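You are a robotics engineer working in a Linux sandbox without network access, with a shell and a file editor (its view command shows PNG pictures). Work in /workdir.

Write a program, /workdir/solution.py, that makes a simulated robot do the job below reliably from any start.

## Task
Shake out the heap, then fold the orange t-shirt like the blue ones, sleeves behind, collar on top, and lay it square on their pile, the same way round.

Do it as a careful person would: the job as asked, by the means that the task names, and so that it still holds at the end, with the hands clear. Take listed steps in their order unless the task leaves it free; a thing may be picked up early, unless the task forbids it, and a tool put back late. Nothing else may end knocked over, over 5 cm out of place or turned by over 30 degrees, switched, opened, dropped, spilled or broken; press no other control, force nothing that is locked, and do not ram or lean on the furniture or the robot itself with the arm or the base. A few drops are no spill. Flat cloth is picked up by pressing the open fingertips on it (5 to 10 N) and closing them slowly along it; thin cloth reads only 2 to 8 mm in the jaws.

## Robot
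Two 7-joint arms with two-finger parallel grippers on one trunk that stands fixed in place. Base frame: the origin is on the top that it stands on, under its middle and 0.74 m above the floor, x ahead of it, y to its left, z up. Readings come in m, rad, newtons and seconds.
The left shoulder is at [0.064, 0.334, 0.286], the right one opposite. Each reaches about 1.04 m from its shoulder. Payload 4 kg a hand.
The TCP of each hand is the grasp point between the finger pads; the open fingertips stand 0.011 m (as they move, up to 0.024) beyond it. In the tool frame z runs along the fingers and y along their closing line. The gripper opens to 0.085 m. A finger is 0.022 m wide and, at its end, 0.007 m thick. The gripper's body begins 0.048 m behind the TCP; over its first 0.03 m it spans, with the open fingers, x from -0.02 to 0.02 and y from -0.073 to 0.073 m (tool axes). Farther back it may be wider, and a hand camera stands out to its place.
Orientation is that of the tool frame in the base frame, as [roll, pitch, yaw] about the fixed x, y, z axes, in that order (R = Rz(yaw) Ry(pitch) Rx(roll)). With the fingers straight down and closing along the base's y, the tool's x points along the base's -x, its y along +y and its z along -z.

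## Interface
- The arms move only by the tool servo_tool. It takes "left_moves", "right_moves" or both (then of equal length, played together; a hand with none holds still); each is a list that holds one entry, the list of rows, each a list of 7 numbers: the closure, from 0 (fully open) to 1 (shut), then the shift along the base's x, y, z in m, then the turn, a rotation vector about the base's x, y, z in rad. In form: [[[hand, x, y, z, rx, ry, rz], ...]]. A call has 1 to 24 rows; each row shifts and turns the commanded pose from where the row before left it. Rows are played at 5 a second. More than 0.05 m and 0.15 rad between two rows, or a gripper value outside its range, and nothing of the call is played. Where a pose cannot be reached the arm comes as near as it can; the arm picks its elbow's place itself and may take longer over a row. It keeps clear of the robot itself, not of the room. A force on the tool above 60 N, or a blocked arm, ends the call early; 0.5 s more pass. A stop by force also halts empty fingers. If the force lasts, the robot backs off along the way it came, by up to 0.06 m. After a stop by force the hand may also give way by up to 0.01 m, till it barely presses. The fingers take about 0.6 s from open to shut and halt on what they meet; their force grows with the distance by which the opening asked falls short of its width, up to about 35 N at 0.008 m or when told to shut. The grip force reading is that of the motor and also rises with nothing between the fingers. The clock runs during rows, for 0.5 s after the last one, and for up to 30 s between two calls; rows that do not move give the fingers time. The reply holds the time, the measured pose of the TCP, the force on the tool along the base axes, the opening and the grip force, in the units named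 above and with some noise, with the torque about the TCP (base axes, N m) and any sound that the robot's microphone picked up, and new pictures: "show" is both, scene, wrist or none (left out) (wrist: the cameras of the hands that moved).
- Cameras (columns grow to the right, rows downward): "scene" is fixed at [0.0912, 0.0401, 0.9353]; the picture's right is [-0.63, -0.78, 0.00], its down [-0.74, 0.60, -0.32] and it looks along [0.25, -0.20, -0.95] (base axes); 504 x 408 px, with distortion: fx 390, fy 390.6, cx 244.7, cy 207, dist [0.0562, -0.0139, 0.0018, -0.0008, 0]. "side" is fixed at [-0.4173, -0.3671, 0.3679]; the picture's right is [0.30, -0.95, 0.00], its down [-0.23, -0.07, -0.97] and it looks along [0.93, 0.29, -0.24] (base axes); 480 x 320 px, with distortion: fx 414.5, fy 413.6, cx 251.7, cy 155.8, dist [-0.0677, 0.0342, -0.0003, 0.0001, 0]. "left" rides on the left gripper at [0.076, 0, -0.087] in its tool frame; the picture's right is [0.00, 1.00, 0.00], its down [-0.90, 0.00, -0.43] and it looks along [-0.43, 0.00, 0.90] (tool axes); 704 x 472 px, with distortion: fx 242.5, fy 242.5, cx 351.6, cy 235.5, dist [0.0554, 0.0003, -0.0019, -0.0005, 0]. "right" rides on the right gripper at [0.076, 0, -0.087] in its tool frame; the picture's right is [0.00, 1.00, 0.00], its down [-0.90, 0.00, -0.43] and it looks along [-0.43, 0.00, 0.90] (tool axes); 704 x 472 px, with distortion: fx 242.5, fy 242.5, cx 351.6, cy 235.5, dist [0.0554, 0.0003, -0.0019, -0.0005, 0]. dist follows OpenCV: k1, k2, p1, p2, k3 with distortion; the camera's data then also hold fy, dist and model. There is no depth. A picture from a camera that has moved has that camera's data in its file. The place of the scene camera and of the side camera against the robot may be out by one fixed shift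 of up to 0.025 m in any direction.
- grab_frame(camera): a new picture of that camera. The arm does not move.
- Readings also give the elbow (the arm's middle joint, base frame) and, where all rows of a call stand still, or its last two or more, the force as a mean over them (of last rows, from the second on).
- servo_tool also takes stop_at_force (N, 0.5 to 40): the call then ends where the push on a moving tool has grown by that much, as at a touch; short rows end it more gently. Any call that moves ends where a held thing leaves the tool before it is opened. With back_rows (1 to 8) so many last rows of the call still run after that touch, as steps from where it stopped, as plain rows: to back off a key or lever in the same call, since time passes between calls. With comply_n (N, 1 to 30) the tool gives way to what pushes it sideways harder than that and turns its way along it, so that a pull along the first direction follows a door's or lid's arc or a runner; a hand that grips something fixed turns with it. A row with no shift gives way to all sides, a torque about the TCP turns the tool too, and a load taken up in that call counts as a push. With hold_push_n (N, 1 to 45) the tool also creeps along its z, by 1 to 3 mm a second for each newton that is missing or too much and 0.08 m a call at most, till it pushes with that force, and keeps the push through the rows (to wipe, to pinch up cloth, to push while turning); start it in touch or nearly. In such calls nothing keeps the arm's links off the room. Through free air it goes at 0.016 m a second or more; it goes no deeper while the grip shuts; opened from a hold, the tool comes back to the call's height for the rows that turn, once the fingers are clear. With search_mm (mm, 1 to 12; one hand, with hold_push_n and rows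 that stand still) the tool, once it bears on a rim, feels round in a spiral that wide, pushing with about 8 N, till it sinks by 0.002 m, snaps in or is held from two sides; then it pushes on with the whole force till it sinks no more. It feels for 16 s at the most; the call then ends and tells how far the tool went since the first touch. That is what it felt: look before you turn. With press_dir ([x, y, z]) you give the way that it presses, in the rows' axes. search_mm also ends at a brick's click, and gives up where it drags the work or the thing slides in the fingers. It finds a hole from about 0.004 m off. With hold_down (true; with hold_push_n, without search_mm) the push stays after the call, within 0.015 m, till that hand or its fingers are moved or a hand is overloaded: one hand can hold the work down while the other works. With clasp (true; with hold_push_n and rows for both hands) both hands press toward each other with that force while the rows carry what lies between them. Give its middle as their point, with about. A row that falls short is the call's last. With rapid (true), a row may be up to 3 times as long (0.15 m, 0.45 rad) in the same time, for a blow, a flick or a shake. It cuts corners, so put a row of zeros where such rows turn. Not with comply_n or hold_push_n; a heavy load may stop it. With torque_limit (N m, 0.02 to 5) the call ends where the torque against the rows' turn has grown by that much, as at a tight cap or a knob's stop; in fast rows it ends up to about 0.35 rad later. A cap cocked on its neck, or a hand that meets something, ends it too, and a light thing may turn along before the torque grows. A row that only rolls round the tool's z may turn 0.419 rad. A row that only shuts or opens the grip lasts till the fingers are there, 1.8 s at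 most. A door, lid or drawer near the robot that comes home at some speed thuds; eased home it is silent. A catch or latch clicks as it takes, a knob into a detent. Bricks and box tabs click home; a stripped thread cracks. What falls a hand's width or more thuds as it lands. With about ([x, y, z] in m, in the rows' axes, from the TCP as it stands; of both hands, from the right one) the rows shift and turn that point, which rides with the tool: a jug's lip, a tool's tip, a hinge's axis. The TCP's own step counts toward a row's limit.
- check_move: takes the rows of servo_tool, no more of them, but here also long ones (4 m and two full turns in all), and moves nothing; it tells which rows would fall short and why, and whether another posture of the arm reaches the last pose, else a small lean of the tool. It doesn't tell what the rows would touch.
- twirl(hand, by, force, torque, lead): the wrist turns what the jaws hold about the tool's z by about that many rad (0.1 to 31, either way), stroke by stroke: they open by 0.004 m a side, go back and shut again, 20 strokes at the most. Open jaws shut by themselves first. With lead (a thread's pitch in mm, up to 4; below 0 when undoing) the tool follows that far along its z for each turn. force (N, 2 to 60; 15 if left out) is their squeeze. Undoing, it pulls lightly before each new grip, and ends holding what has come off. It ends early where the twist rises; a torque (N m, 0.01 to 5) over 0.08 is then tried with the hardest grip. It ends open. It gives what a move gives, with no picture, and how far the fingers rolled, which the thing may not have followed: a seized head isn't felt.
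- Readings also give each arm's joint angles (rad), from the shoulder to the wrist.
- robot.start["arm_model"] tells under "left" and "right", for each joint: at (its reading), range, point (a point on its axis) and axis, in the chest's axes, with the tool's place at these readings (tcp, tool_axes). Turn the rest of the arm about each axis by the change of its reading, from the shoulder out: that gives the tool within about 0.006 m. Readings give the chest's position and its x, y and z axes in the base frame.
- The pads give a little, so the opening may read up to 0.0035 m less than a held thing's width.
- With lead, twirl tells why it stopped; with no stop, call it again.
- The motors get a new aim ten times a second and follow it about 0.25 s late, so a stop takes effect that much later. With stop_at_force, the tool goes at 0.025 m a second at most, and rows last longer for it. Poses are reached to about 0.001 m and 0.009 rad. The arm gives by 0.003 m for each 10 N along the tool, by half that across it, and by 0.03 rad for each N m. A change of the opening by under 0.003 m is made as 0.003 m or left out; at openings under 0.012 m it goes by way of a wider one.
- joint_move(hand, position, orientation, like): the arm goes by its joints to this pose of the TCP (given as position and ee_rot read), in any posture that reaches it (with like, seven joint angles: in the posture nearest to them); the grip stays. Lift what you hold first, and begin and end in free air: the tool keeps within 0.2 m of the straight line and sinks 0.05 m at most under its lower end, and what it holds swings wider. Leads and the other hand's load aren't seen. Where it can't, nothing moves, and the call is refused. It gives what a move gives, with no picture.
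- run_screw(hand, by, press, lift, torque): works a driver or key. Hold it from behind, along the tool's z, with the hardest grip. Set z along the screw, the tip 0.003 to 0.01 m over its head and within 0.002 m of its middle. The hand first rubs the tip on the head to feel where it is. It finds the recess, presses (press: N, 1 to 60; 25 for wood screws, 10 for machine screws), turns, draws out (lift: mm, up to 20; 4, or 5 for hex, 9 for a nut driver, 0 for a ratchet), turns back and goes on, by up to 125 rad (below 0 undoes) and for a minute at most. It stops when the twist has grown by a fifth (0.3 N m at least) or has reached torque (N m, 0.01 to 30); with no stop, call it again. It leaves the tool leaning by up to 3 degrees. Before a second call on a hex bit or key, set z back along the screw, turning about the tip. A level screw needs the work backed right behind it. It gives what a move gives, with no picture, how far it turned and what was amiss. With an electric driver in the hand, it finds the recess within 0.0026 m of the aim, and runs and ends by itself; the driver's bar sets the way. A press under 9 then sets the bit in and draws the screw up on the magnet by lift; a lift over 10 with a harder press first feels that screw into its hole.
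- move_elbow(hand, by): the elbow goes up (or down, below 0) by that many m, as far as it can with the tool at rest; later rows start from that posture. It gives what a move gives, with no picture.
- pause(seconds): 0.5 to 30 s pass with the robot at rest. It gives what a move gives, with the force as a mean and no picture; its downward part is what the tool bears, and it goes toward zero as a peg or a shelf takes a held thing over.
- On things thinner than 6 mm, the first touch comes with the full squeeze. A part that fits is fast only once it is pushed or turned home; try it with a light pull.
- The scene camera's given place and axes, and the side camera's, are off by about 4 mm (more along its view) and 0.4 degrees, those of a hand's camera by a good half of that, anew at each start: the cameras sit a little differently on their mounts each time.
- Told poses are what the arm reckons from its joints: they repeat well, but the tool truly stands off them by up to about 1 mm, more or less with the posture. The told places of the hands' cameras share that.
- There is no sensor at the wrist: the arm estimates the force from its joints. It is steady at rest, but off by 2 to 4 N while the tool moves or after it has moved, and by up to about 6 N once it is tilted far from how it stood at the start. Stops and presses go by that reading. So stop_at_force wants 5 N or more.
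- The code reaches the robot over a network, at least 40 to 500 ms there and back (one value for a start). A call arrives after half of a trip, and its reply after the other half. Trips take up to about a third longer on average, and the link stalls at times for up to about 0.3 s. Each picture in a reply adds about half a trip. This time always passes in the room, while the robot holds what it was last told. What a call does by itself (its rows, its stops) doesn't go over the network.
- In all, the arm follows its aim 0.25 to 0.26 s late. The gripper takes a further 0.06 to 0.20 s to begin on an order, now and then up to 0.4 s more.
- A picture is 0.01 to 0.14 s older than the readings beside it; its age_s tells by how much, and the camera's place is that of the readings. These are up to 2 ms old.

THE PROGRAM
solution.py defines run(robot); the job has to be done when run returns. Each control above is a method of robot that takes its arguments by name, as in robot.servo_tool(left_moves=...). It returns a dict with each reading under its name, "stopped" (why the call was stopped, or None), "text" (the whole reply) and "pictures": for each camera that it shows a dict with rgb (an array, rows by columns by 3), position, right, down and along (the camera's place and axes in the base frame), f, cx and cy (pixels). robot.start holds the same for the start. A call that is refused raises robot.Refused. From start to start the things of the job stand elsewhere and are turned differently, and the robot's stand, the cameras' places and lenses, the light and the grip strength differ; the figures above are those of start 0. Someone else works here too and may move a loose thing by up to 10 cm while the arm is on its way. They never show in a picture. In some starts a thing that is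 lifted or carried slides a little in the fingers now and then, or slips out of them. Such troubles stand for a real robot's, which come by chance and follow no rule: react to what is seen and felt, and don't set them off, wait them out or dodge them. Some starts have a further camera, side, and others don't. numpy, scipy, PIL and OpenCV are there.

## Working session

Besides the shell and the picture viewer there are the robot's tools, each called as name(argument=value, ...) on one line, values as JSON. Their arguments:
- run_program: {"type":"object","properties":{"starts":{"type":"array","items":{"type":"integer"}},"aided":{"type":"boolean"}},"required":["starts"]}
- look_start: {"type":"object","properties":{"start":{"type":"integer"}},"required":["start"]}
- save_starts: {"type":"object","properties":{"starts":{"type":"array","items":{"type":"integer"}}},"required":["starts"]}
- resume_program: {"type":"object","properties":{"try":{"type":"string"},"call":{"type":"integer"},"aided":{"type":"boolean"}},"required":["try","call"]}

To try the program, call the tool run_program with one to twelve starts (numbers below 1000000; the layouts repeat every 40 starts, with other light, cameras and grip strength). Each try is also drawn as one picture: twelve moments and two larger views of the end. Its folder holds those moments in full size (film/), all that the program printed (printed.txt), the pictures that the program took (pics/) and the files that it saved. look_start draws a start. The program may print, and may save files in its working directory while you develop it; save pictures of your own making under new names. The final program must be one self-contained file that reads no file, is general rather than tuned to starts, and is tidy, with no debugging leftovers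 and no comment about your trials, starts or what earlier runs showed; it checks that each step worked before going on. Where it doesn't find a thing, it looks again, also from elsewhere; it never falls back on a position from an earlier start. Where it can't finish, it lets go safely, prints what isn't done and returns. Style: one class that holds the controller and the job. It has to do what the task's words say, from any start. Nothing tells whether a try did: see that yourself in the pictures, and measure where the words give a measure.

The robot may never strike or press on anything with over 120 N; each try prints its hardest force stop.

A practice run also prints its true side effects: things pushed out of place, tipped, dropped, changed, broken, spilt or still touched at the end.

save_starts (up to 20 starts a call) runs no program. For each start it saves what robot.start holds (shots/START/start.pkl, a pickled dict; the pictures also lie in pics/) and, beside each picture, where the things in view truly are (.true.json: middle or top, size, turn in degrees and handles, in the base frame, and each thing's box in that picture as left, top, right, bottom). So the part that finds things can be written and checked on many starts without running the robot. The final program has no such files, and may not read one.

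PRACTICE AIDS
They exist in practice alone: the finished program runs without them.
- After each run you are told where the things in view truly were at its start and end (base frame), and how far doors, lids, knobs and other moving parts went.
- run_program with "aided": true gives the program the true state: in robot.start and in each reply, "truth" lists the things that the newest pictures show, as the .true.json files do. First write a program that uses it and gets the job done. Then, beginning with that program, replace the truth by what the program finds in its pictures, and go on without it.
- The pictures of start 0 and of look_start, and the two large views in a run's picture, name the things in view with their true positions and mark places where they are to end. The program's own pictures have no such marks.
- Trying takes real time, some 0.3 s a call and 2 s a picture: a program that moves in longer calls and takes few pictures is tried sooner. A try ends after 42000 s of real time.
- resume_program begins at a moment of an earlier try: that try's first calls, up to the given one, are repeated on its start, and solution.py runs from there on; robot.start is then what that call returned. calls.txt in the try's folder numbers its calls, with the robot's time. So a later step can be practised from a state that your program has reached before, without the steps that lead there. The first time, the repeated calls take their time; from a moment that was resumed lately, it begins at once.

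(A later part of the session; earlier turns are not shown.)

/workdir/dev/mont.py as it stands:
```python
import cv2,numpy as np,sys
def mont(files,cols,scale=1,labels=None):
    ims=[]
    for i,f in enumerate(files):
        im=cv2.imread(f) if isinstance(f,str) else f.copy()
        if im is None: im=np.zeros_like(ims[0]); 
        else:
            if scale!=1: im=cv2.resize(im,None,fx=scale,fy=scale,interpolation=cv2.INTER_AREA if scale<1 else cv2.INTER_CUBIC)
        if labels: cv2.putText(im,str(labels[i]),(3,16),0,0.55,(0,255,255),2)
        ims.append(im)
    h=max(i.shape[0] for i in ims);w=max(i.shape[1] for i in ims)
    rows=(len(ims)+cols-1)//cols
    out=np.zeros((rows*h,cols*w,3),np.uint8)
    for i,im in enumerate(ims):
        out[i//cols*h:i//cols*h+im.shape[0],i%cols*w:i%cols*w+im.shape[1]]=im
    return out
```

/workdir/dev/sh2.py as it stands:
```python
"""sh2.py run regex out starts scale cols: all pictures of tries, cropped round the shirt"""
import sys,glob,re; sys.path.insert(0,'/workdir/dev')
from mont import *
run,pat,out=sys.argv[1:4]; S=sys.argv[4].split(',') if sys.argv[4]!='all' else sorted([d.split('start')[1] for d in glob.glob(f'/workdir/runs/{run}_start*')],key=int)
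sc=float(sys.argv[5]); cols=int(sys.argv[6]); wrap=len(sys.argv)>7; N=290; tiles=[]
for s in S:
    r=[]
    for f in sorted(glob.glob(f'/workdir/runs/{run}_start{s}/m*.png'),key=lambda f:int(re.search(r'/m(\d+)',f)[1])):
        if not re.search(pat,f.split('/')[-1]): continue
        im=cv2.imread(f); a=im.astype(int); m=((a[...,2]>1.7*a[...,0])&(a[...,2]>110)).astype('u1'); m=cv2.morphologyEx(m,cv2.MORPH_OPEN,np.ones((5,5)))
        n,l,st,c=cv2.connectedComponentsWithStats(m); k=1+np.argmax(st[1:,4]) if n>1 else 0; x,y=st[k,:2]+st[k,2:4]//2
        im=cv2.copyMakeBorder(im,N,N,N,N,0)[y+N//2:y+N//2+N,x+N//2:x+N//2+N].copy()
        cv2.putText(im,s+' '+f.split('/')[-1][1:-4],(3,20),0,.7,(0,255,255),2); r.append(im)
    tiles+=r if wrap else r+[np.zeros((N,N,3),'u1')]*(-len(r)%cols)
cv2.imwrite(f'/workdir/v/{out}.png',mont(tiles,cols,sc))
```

View /workdir/v/a.png

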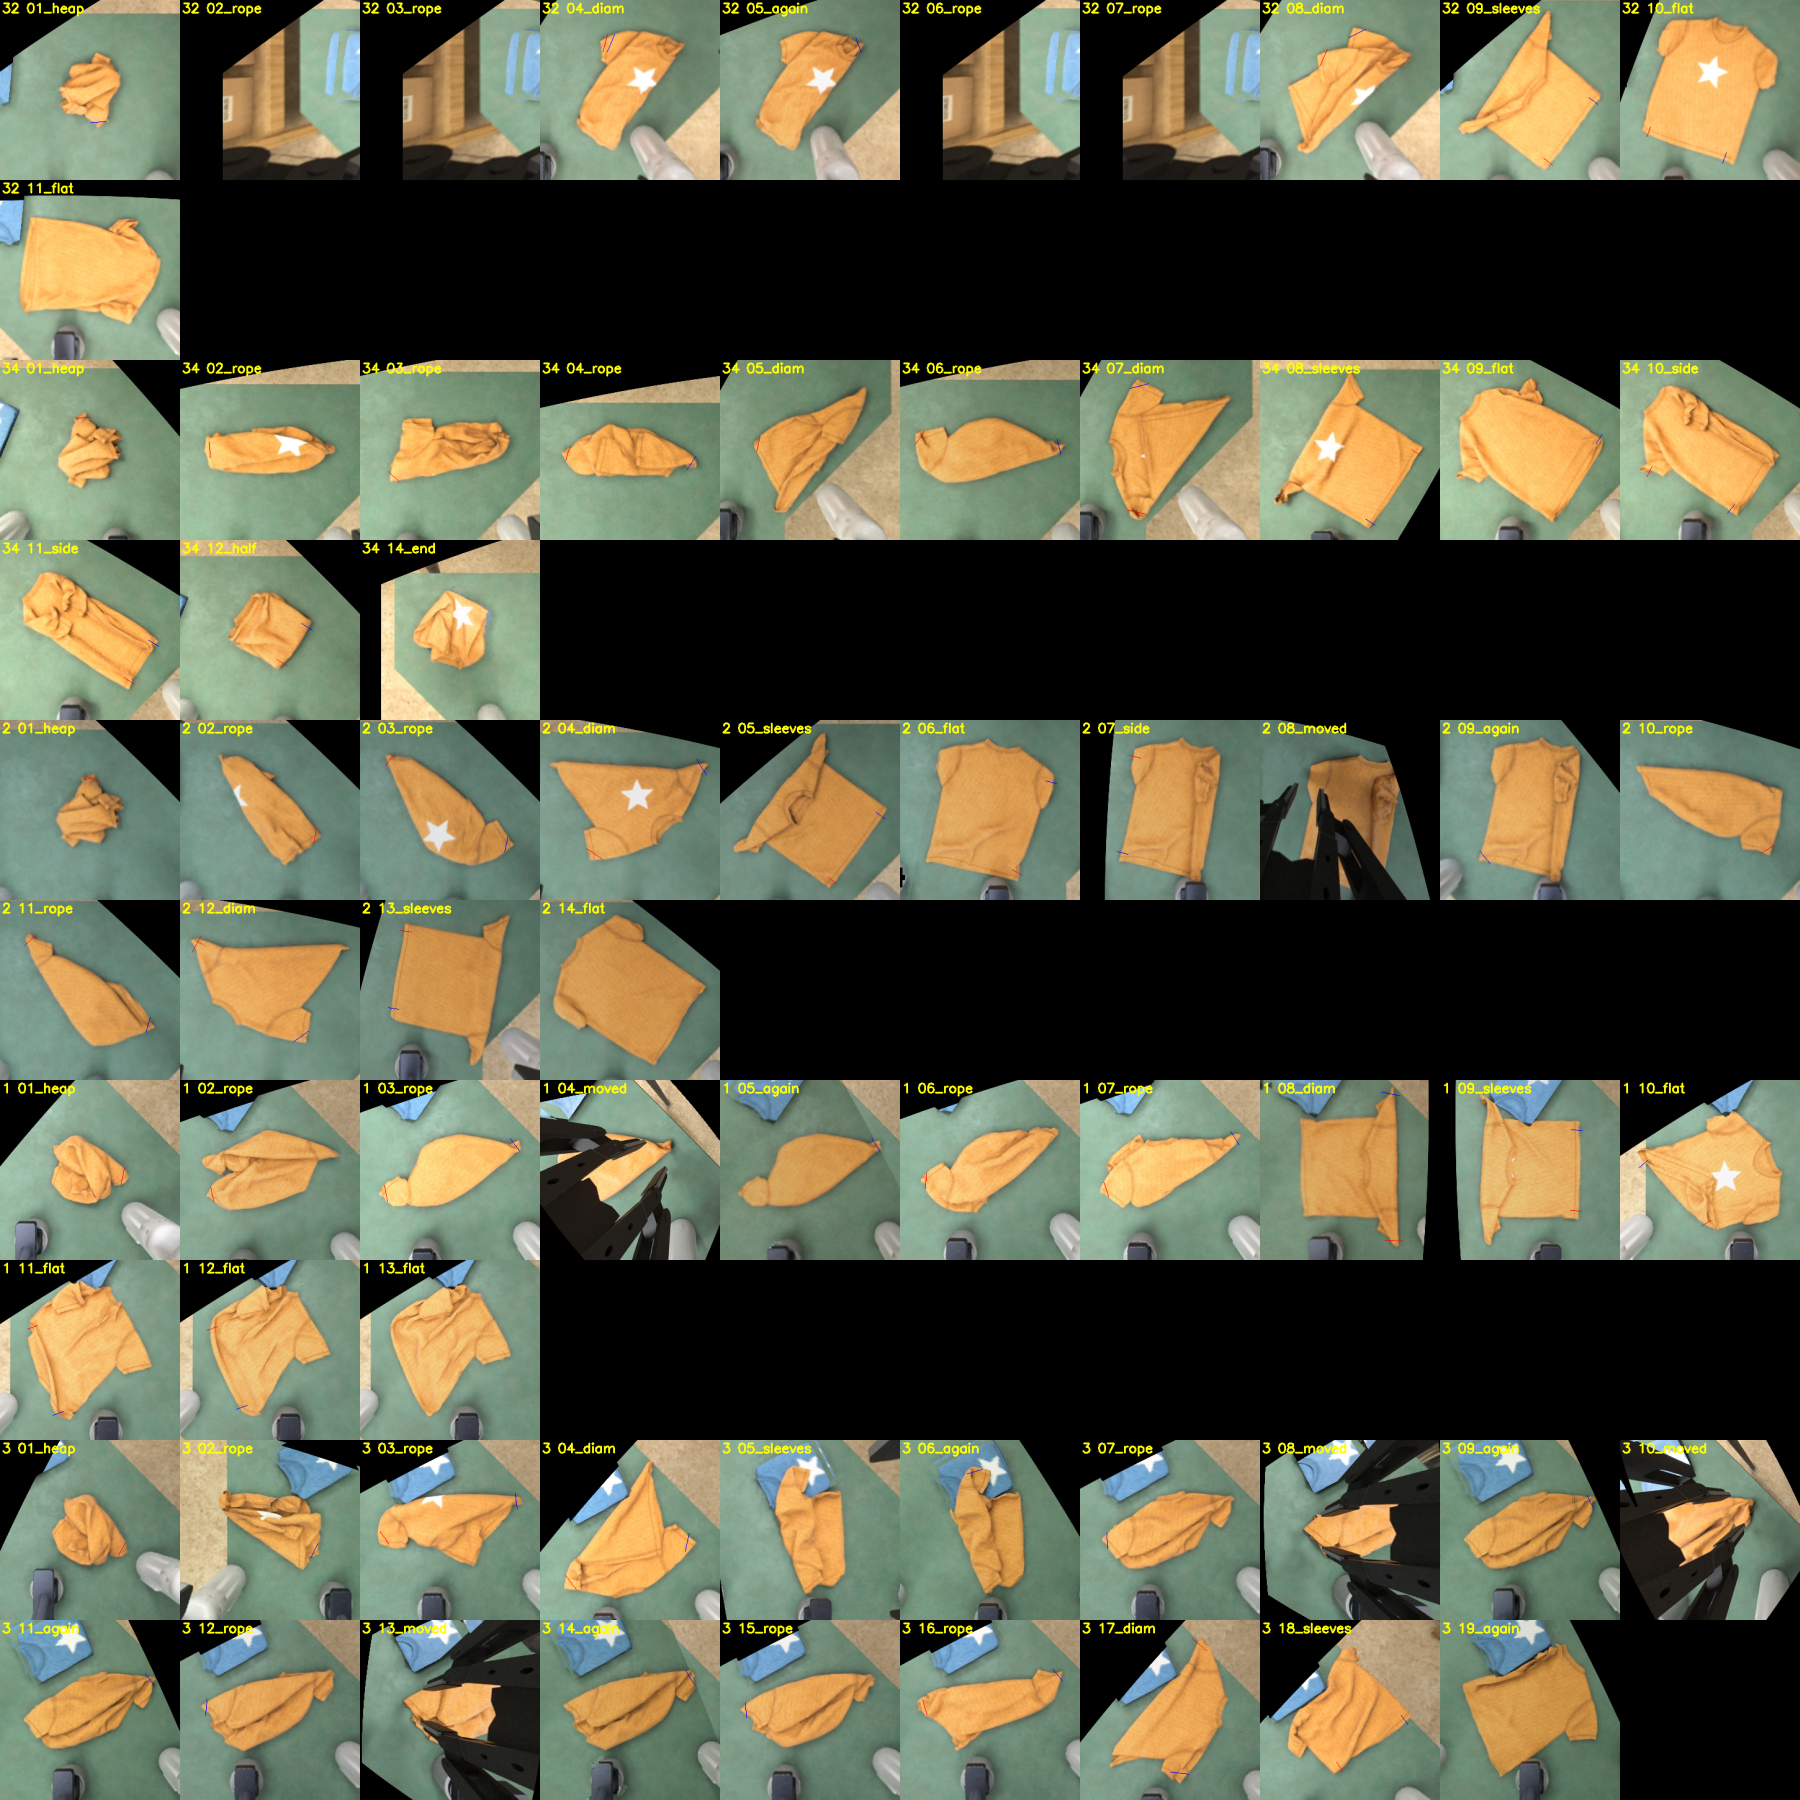

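View /workdir/v/b.png

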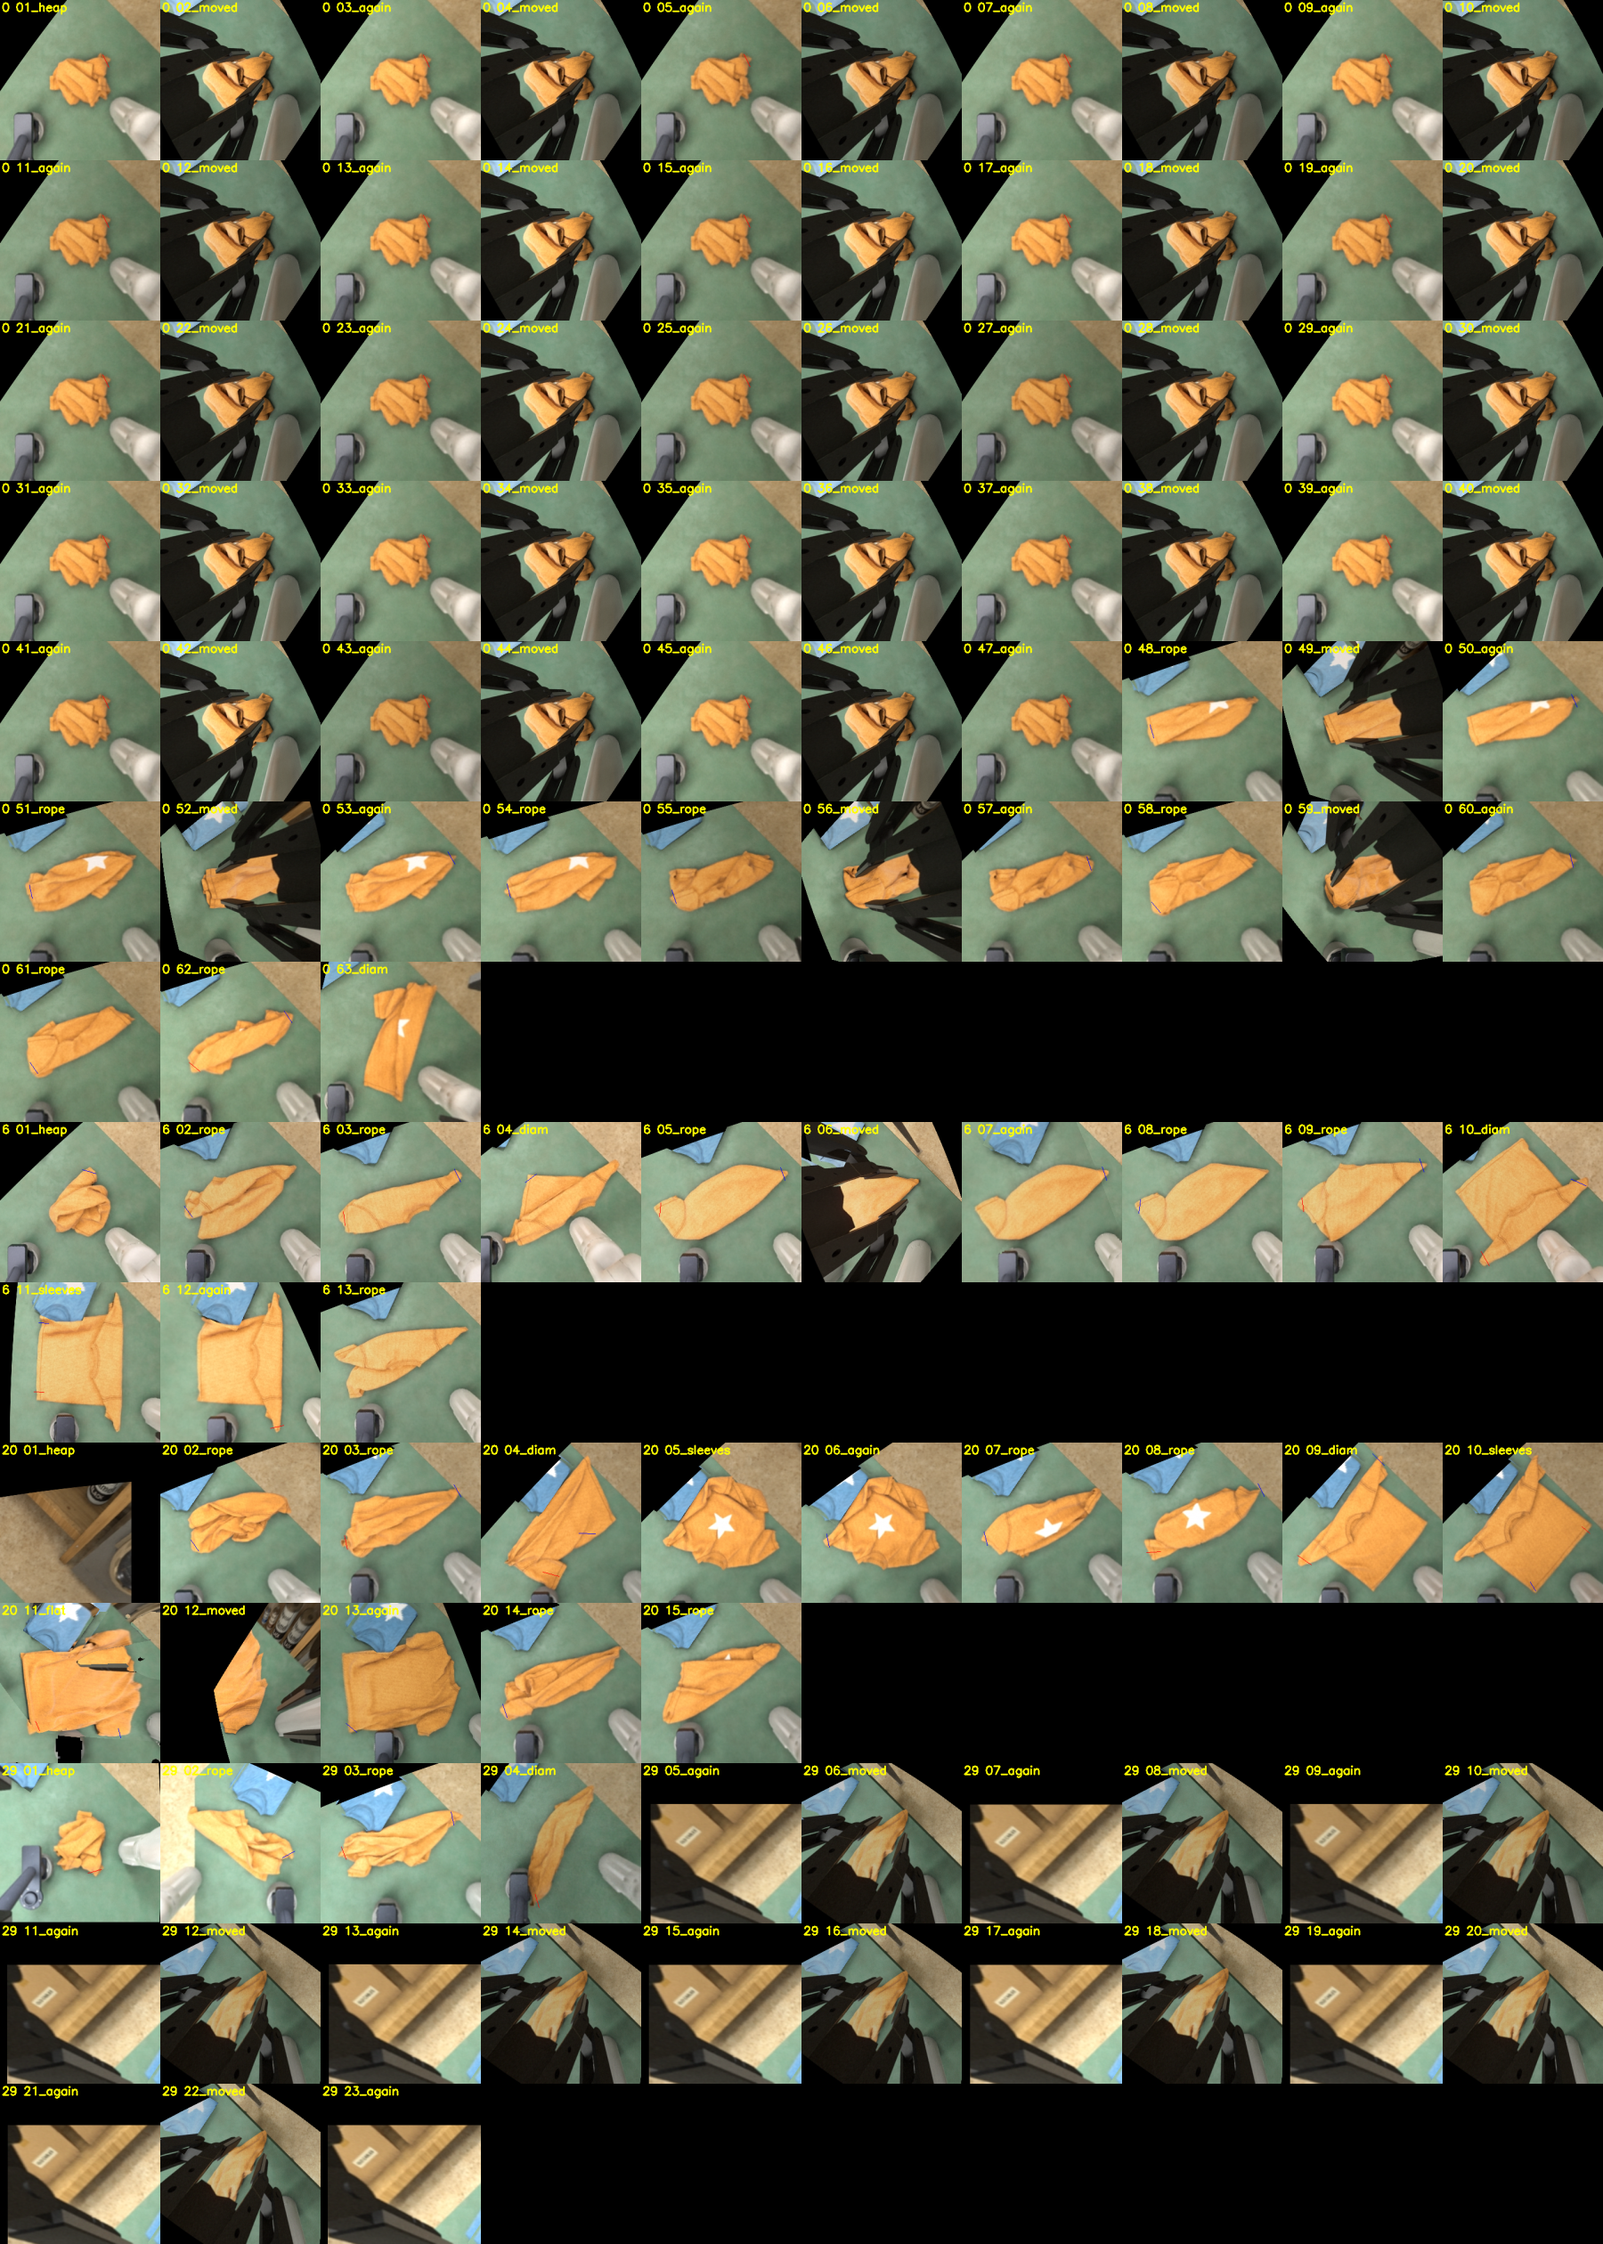

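View /workdir/v/c.png

```text
read_image /workdir/v/c.png failed: ret.returncode=1, ret.stderr=b'convert: the picture is 1800x5940 pixels; each side may be at most 4096\n'
```

```bash
cd /workdir; for s in 13 12 39 29; do echo "=== $s"; grep -c "" runs/009_start$s/log.txt; grep "SETBACK" runs/009_start$s/log.txt | cut -d']' -f2 | cut -c1-60 | sort | uniq -c | sort -rn | head -5;  grep "stopped\|SHORT\|Trace\|Error" runs/009_start$s/log.txt | cut -c1-200| head -8; tail -1 runs/009_start$s/log.txt | cut -c1-50; done; for s in 0 1 3 6 20; do echo "=== $s";  grep "stopped\|SHORT\|Trace\|Error" runs/009_start$s/log.txt | cut -c1-200| head -12;  grep "SETBACK" runs/009_start$s/log.txt | cut -d']' -f2 | cut -c1-50 | sort | uniq -c | sort -rn | head -5; tail -1 runs/009_start$s/log.txt | cut -c1-50; done; ls runs/009_start34 runs/009_start34/pics | head -60
```

```text
=== 13
330
     39  SETBACK the shirt or the pile has been moved l [0.36, 0.5, 
      8  SETBACK the shirt or the pile has been moved l [0.36, 0.499
      8  SETBACK the shirt or the pile has been moved l [0.359, 0.5,
      6  SETBACK the shirt or the pile has been moved l [0.361, 0.5,
      3  SETBACK the shirt or the pile has been moved l [0.361, 0.49
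    stopped: stopped in row 10 (left hand): the force on the tool passed its limit at 71 N (the reading [[1.2, 1.0, 0.3], [-1.3, -0.9, -0.4]]
[58s 848 #26] SETBACK stopped in row 10 (left hand): the force on the tool passed its limit at 71 N (t l [0.534, 0.273, 0.249] F[1.2, 1.0, 0.3] w0.085 r [0.365, -0.242, 0.416] F[-1.3, -0.9, -0.4] w0.0
    stopped: stopped in row 4 (left hand): the force on the tool passed its limit at 60 N (the readings [[1.5, -3.3, 0.7], [-0.7, 0.6, -0.4]]
[61s 858 #28] SETBACK stopped in row 4 (left hand): the force on the tool passed its limit at 60 N (th l [0.506, 0.304, 0.302] F[1.5, -3.3, 0.7] w0.085 r [0.345, -0.209, 0.464] F[-0.7, 0.6, -0.4] w0.0
    SHORT left 0.036 0.0 [ 0.07 -0.17  0.54  0.75  0.    0.26  0.  ] [1.52, 0.471, -0.075, 0.356, 0.044, 2.053, -2.306]
[1156s 6010 #657] end l [0.25, -0.065, 0.462] F[-0
=== 12
284
     16  SETBACK the shirt or the pile has been moved l [0.36, 0.5, 
      5  SETBACK the shirt or the pile has been moved l [0.359, 0.5,
      1  SETBACK the shirt or the pile has been moved l [0.361, 0.5,
      1  SETBACK the shirt or the pile has been moved l [0.36, 0.501
      1  SETBACK the shirt or the pile has been moved l [0.36, 0.499
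    SHORT right 0.339 0.84 [ 0.17 -0.19  0.46  0.91 -0.   -0.    0.08] [0.286, 0.019, 0.71, 1.587, -0.005, 1.541, 0.499]
    SHORT left 0.79 2.96 [0.36 0.5  0.33 0.   0.   0.   0.08] [1.679, 0.648, 0.017, 1.395, 0.124, 1.098, 1.597]
    SHORT right 0.032 0.01 [ 0.14  0.08  0.54 -0.3  -0.13 -0.13  0.  ] [1.628, 0.281, 0.342, 0.663, -0.002, 2.049, -1.604]
    SHORT right 0.031 0.01 [ 0.14  0.08  0.54 -0.2  -0.13 -0.13  0.  ] [1.606, 0.286, 0.314, 0.654, 0.002, 2.056, -1.508]
    SHORT right 0.026 0.0 [ 0.14  0.08  0.54 -0.98 -0.13 -0.13  0.  ] [1.187, 0.309, -0.515, 0.677, 0.328, 2.051, -2.478]
[1146s 6091 #531] end l [0.359, 0.5, 0.33] F[-1.1,
=== 39
252
     21  SETBACK the shirt or the pile has been moved l [0.36, 0.5, 
      7  SETBACK the shirt or the pile has been moved l [0.359, 0.5,
      6  SETBACK the shirt or the pile has been moved l [0.36, 0.499
      4  SETBACK the shirt or the pile has been moved l [0.361, 0.49
      3  SETBACK the shirt or the pile has been moved l [0.361, 0.5,
    SHORT right 0.029 0.01 [ 0.06  0.18  0.54 -0.78  0.   -0.26  0.  ] [1.571, 0.494, -0.007, 0.34, 0.012, 2.042, -2.353]
    SHORT right 0.031 0.01 [ 0.06  0.18  0.54  0.22 -0.13 -0.26  0.  ] [1.73, 0.508, 0.297, 0.316, -0.037, 2.063, -1.292]
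[1098s 6064 #543] end l [0.337, -0.041, 0.463] F[-
=== 29
88
      5  SETBACK the shirt or the pile has been moved l [0.36, 0.5, 
      2  SETBACK the shirt or the pile has been moved l [0.359, 0.5,
      1  SETBACK the shirt or the pile has been moved l [0.361, 0.49
      1  SETBACK the shirt or the pile has been moved l [0.359, 0.49
      1  SETBACK the fingers found no cloth l [-0.052, -0.062, 0.12
    SHORT right 0.276 0.2 [ 0.5  -0.1   0.04 -0.22  0.15  0.13  0.  ] [0.22, 0.19, 0.04, 1.878, -0.012, 1.077, -0.401]
    SHORT left 0.291 0.21 [ 0.09  0.14  0.03 -0.52  0.41 -0.13  0.  ] [1.171, 0.232, -0.459, 1.859, -0.168, 1.066, -1.011]
    SHORT left 0.039 0.01 [-0.07 -0.05  0.02 -1.29  0.13 -0.46  0.05] [1.646, 0.848, -0.161, 1.546, -0.106, 1.18, -0.426]
    SHORT left 0.047 0.01 [-0.06 -0.06  0.02 -1.29  0.13 -0.46  0.06] [1.637, 0.843, -0.141, 1.529, -0.115, 1.21, -0.408]
    SHORT left 0.049 0.0 [-0.05 -0.06  0.02 -1.29  0.13 -0.46  0.07] [1.618, 0.85, -0.147, 1.52, -0.099, 1.215, -0.396]
[330s 6224 #161] end l [0.147, -0.12, 0.463] F[0.5
=== 0
     27  SETBACK the shirt or the pile has been moved l [0
[763s 6122 #382] end l [0.359, 0.5, 0.33] F[2.3, -
=== 1
    SHORT left 0.051 0.01 [ 0.49 -0.15  0.48 -1.82 -0.39  0.26  0.  ] [0.984, 0.642, 0.401, 0.304, -0.194, 1.756, 1.026]
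    SHORT right 0.045 0.0 [ 0.2  -0.27  0.48 -1.94  0.    0.    0.  ] [0.431, -0.293, 0.009, 1.381, 0.003, 2.051, -2.353]
    SHORT left 0.051 0.01 [ 0.49 -0.15  0.48 -0.38 -0.26  0.39  0.  ] [0.71, 0.674, -0.478, 0.274, 0.311, 1.756, -0.513]
    SHORT right 0.042 0.01 [ 0.19 -0.27  0.48  1.16  0.    0.    0.  ] [0.452, -0.318, 0.023, 1.408, 0.005, 2.049, 0.74]
    SHORT left 0.049 0.01 [ 0.49 -0.15  0.48 -0.38 -0.26  0.39  0.  ] [0.7, 0.649, -0.51, 0.339, 0.325, 1.717, -0.539]
    SHORT right 0.043 0.01 [ 0.2  -0.27  0.48  1.16  0.    0.    0.  ] [0.651, -0.302, 0.117, 1.393, 0.044, 2.051, 0.641]
      1  SETBACK the shirt or the pile has been moved l [0
[494s 6029 #206] end l [0.36, 0.5, 0.33] F[0.0, -1
=== 3
    SHORT right 0.038 0.01 [ 0.14  0.18  0.54  1.21 -0.13 -0.26  0.  ] [1.496, 0.483, 0.143, 0.33, 0.012, 2.042, -0.168]
    SHORT right 0.263 0.3 [-0.01  0.18  0.03 -0.17  0.09  0.04  0.  ] [0.817, 0.667, -1.147, 1.709, 0.283, 1.358, -2.199]
    SHORT left 0.232 0.34 [ 0.41  0.24  0.03 -2.6  -0.04  0.3   0.  ] [0.408, 0.379, -0.072, 1.775, -0.188, 0.902, 2.564]
    SHORT right 0.038 0.01 [ 0.14  0.18  0.54 -0.94 -0.13 -0.26  0.  ] [1.497, 0.49, 0.143, 0.314, 0.014, 2.053, -2.314]
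    SHORT right 0.038 0.01 [ 0.14  0.18  0.54 -0.94 -0.13 -0.26  0.  ] [1.503, 0.485, 0.155, 0.326, 0.007, 2.047, -2.316]
    SHORT right 0.037 0.0 [ 0.14  0.18  0.54 -0.94 -0.13 -0.26  0.  ] [1.417, 0.501, -0.216, 0.314, 0.272, 2.054, -2.377]
    SHORT right 0.038 0.01 [ 0.14  0.18  0.54 -0.56 -0.13 -0.26  0.  ] [1.503, 0.489, 0.168, 0.319, -0.003, 2.053, -1.927]
    SHORT left 0.46 0.91 [-0.02 -0.14  0.38  0.61  0.    0.    0.  ] [0.723, 0.496, -0.086, 1.138, 0.035, 1.51, -0.506]
    SHORT right 0.279 0.76 [ 0.32 -0.39  0.38  2.11  0.13  0.13  0.  ] [0.675, -0.297, 0.054, 2.187, -0.145, 1.62, 2.192]
    SHORT left 0.06 0.0 [ 0.44 -0.02  0.33 -0.29  0.    0.    0.  ] [0.696, 0.529, -0.086, 1.276, 0.038, 1.342, -0.485]
    SHORT right 0.008 0.0 [ 0.08 -0.26  0.3   2.8   0.39  0.08  0.  ] [1.314, -0.393, 0.447, 2.239, -0.094, 1.566, 1.892]
    SHORT right 0.009 0.0 [ 0.52 -0.13  0.13  2.74  0.18  0.11  0.04] [0.794, 0.866, 0.74, 1.34, -0.483, 1.344, 2.707]
      3  SETBACK the shirt or the pile has been moved l [0
      1  SETBACK the hem is not to be found l [0.36, 0.5, 
      1  SETBACK stopped in row 6 (left hand): the arm was
[508s 6329 #244] end l [0.214, 0.012, 0.464] F[-1.
=== 6
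    SHORT right 0.049 0.0 [ 0.27 -0.47  0.03 -0.92 -0.11 -0.18  0.  ] [-0.897, 0.469, -0.232, 2.402, -0.335, 0.337, 0.091]
    SHORT left 0.064 0.01 [-0.03 -0.09  0.03 -0.92  0.02 -0.31  0.  ] [1.482, 0.744, -0.265, 1.688, 0.14, 1.03, -0.881]
    SHORT right 0.051 0.01 [ 0.27 -0.47  0.03 -0.92 -0.11 -0.18  0.  ] [-0.848, 0.459, -0.188, 2.407, -0.379, 0.332, 0.119]
    SHORT left 0.066 0.01 [-0.03 -0.09  0.03 -0.92  0.02 -0.31  0.  ] [1.497, 0.735, -0.23, 1.691, 0.108, 1.028, -0.845]
    stopped: stopped in row 2 (right hand): the force on the tool changed by as much as was asked; the  [[0.1, -0.6, 0.2], [1.5, 1.0, 2.7]]
    stopped: stopped in row 2 (right hand): the force on the tool changed by as much as was asked; the  [[1.8, -0.6, 2.0], [-0.1, 0.0, 2.6]]
    stopped: stopped in row 2 (right hand): the force on the tool changed by as much as was asked; the  [[1.7, -0.6, 1.0], [0.3, -0.1, 3.8]]
      1  SETBACK the shirt or the pile has been moved l [0
      1  SETBACK the fingers found no cloth l [0.126, 0.07
[428s 6084 #205] end l [0.361, 0.5, 0.33] F[1.4, -
=== 20
    SHORT right 0.383 2.11 [ 0.2  -0.04  0.46  0.1  -0.   -0.    0.08] [1.412, 0.878, 0.599, 1.049, -0.33, 1.447, 1.288]
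    SHORT left 0.509 0.76 [0.36 0.5  0.33 0.   0.   0.   0.08] [2.627, 0.422, 1.466, 2.374, -0.482, 1.031, -1.525]
      1  SETBACK the shirt or the pile has been moved l [0
      1  SETBACK the hem is not to be found l [0.36, 0.5, 
[459s 6399 #220] end l [0.36, 0.5, 0.33] F[1.3, -1
runs/009_start34:
calls.txt
edge.npy
film
film.png
hist.pkl
log.txt
m01_heap.png
m02_rope.png
m03_rope.png
m04_rope.png
m05_diam.png
m06_rope.png
m07_diam.png
m08_sleeves.png
m09_flat.png
m10_side.png
m11_side.png
m12_half.png
m13_sdown.png
m14_end.png
pics
printed.txt
solution.py

runs/009_start34/pics:
000_left.json
000_left.png
000_right.json
000_right.png
000_scene.json
000_scene.png
000_side.json
000_side.png
004_left.json
004_left.png
005_right.json
005_right.png
007_scene.json
007_scene.png
013_left.json
013_left.png
019_left.json
019_left.png
024_left.json
024_left.png
039_right.json
039_right.png
045_left.json
045_left.png
058_right.json
058_right.png
063_left.json
063_left.png
076_right.json
076_right.png
082_right.json
082_right.png
083_left.json
083_left.png
```

```bash
cd /workdir; python3 dev/sh2.py 009 'm[0-9]+_(heap|rope|diam|sleeves|flat|swap|side|half)' c 13,12,39 0.62 10; python3 dev/sh2.py 009 'm[0-9]+_(sleeves|flat|side|half|end|sdown)' d 34,2 1.3 5
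```

```text
(no output)
```

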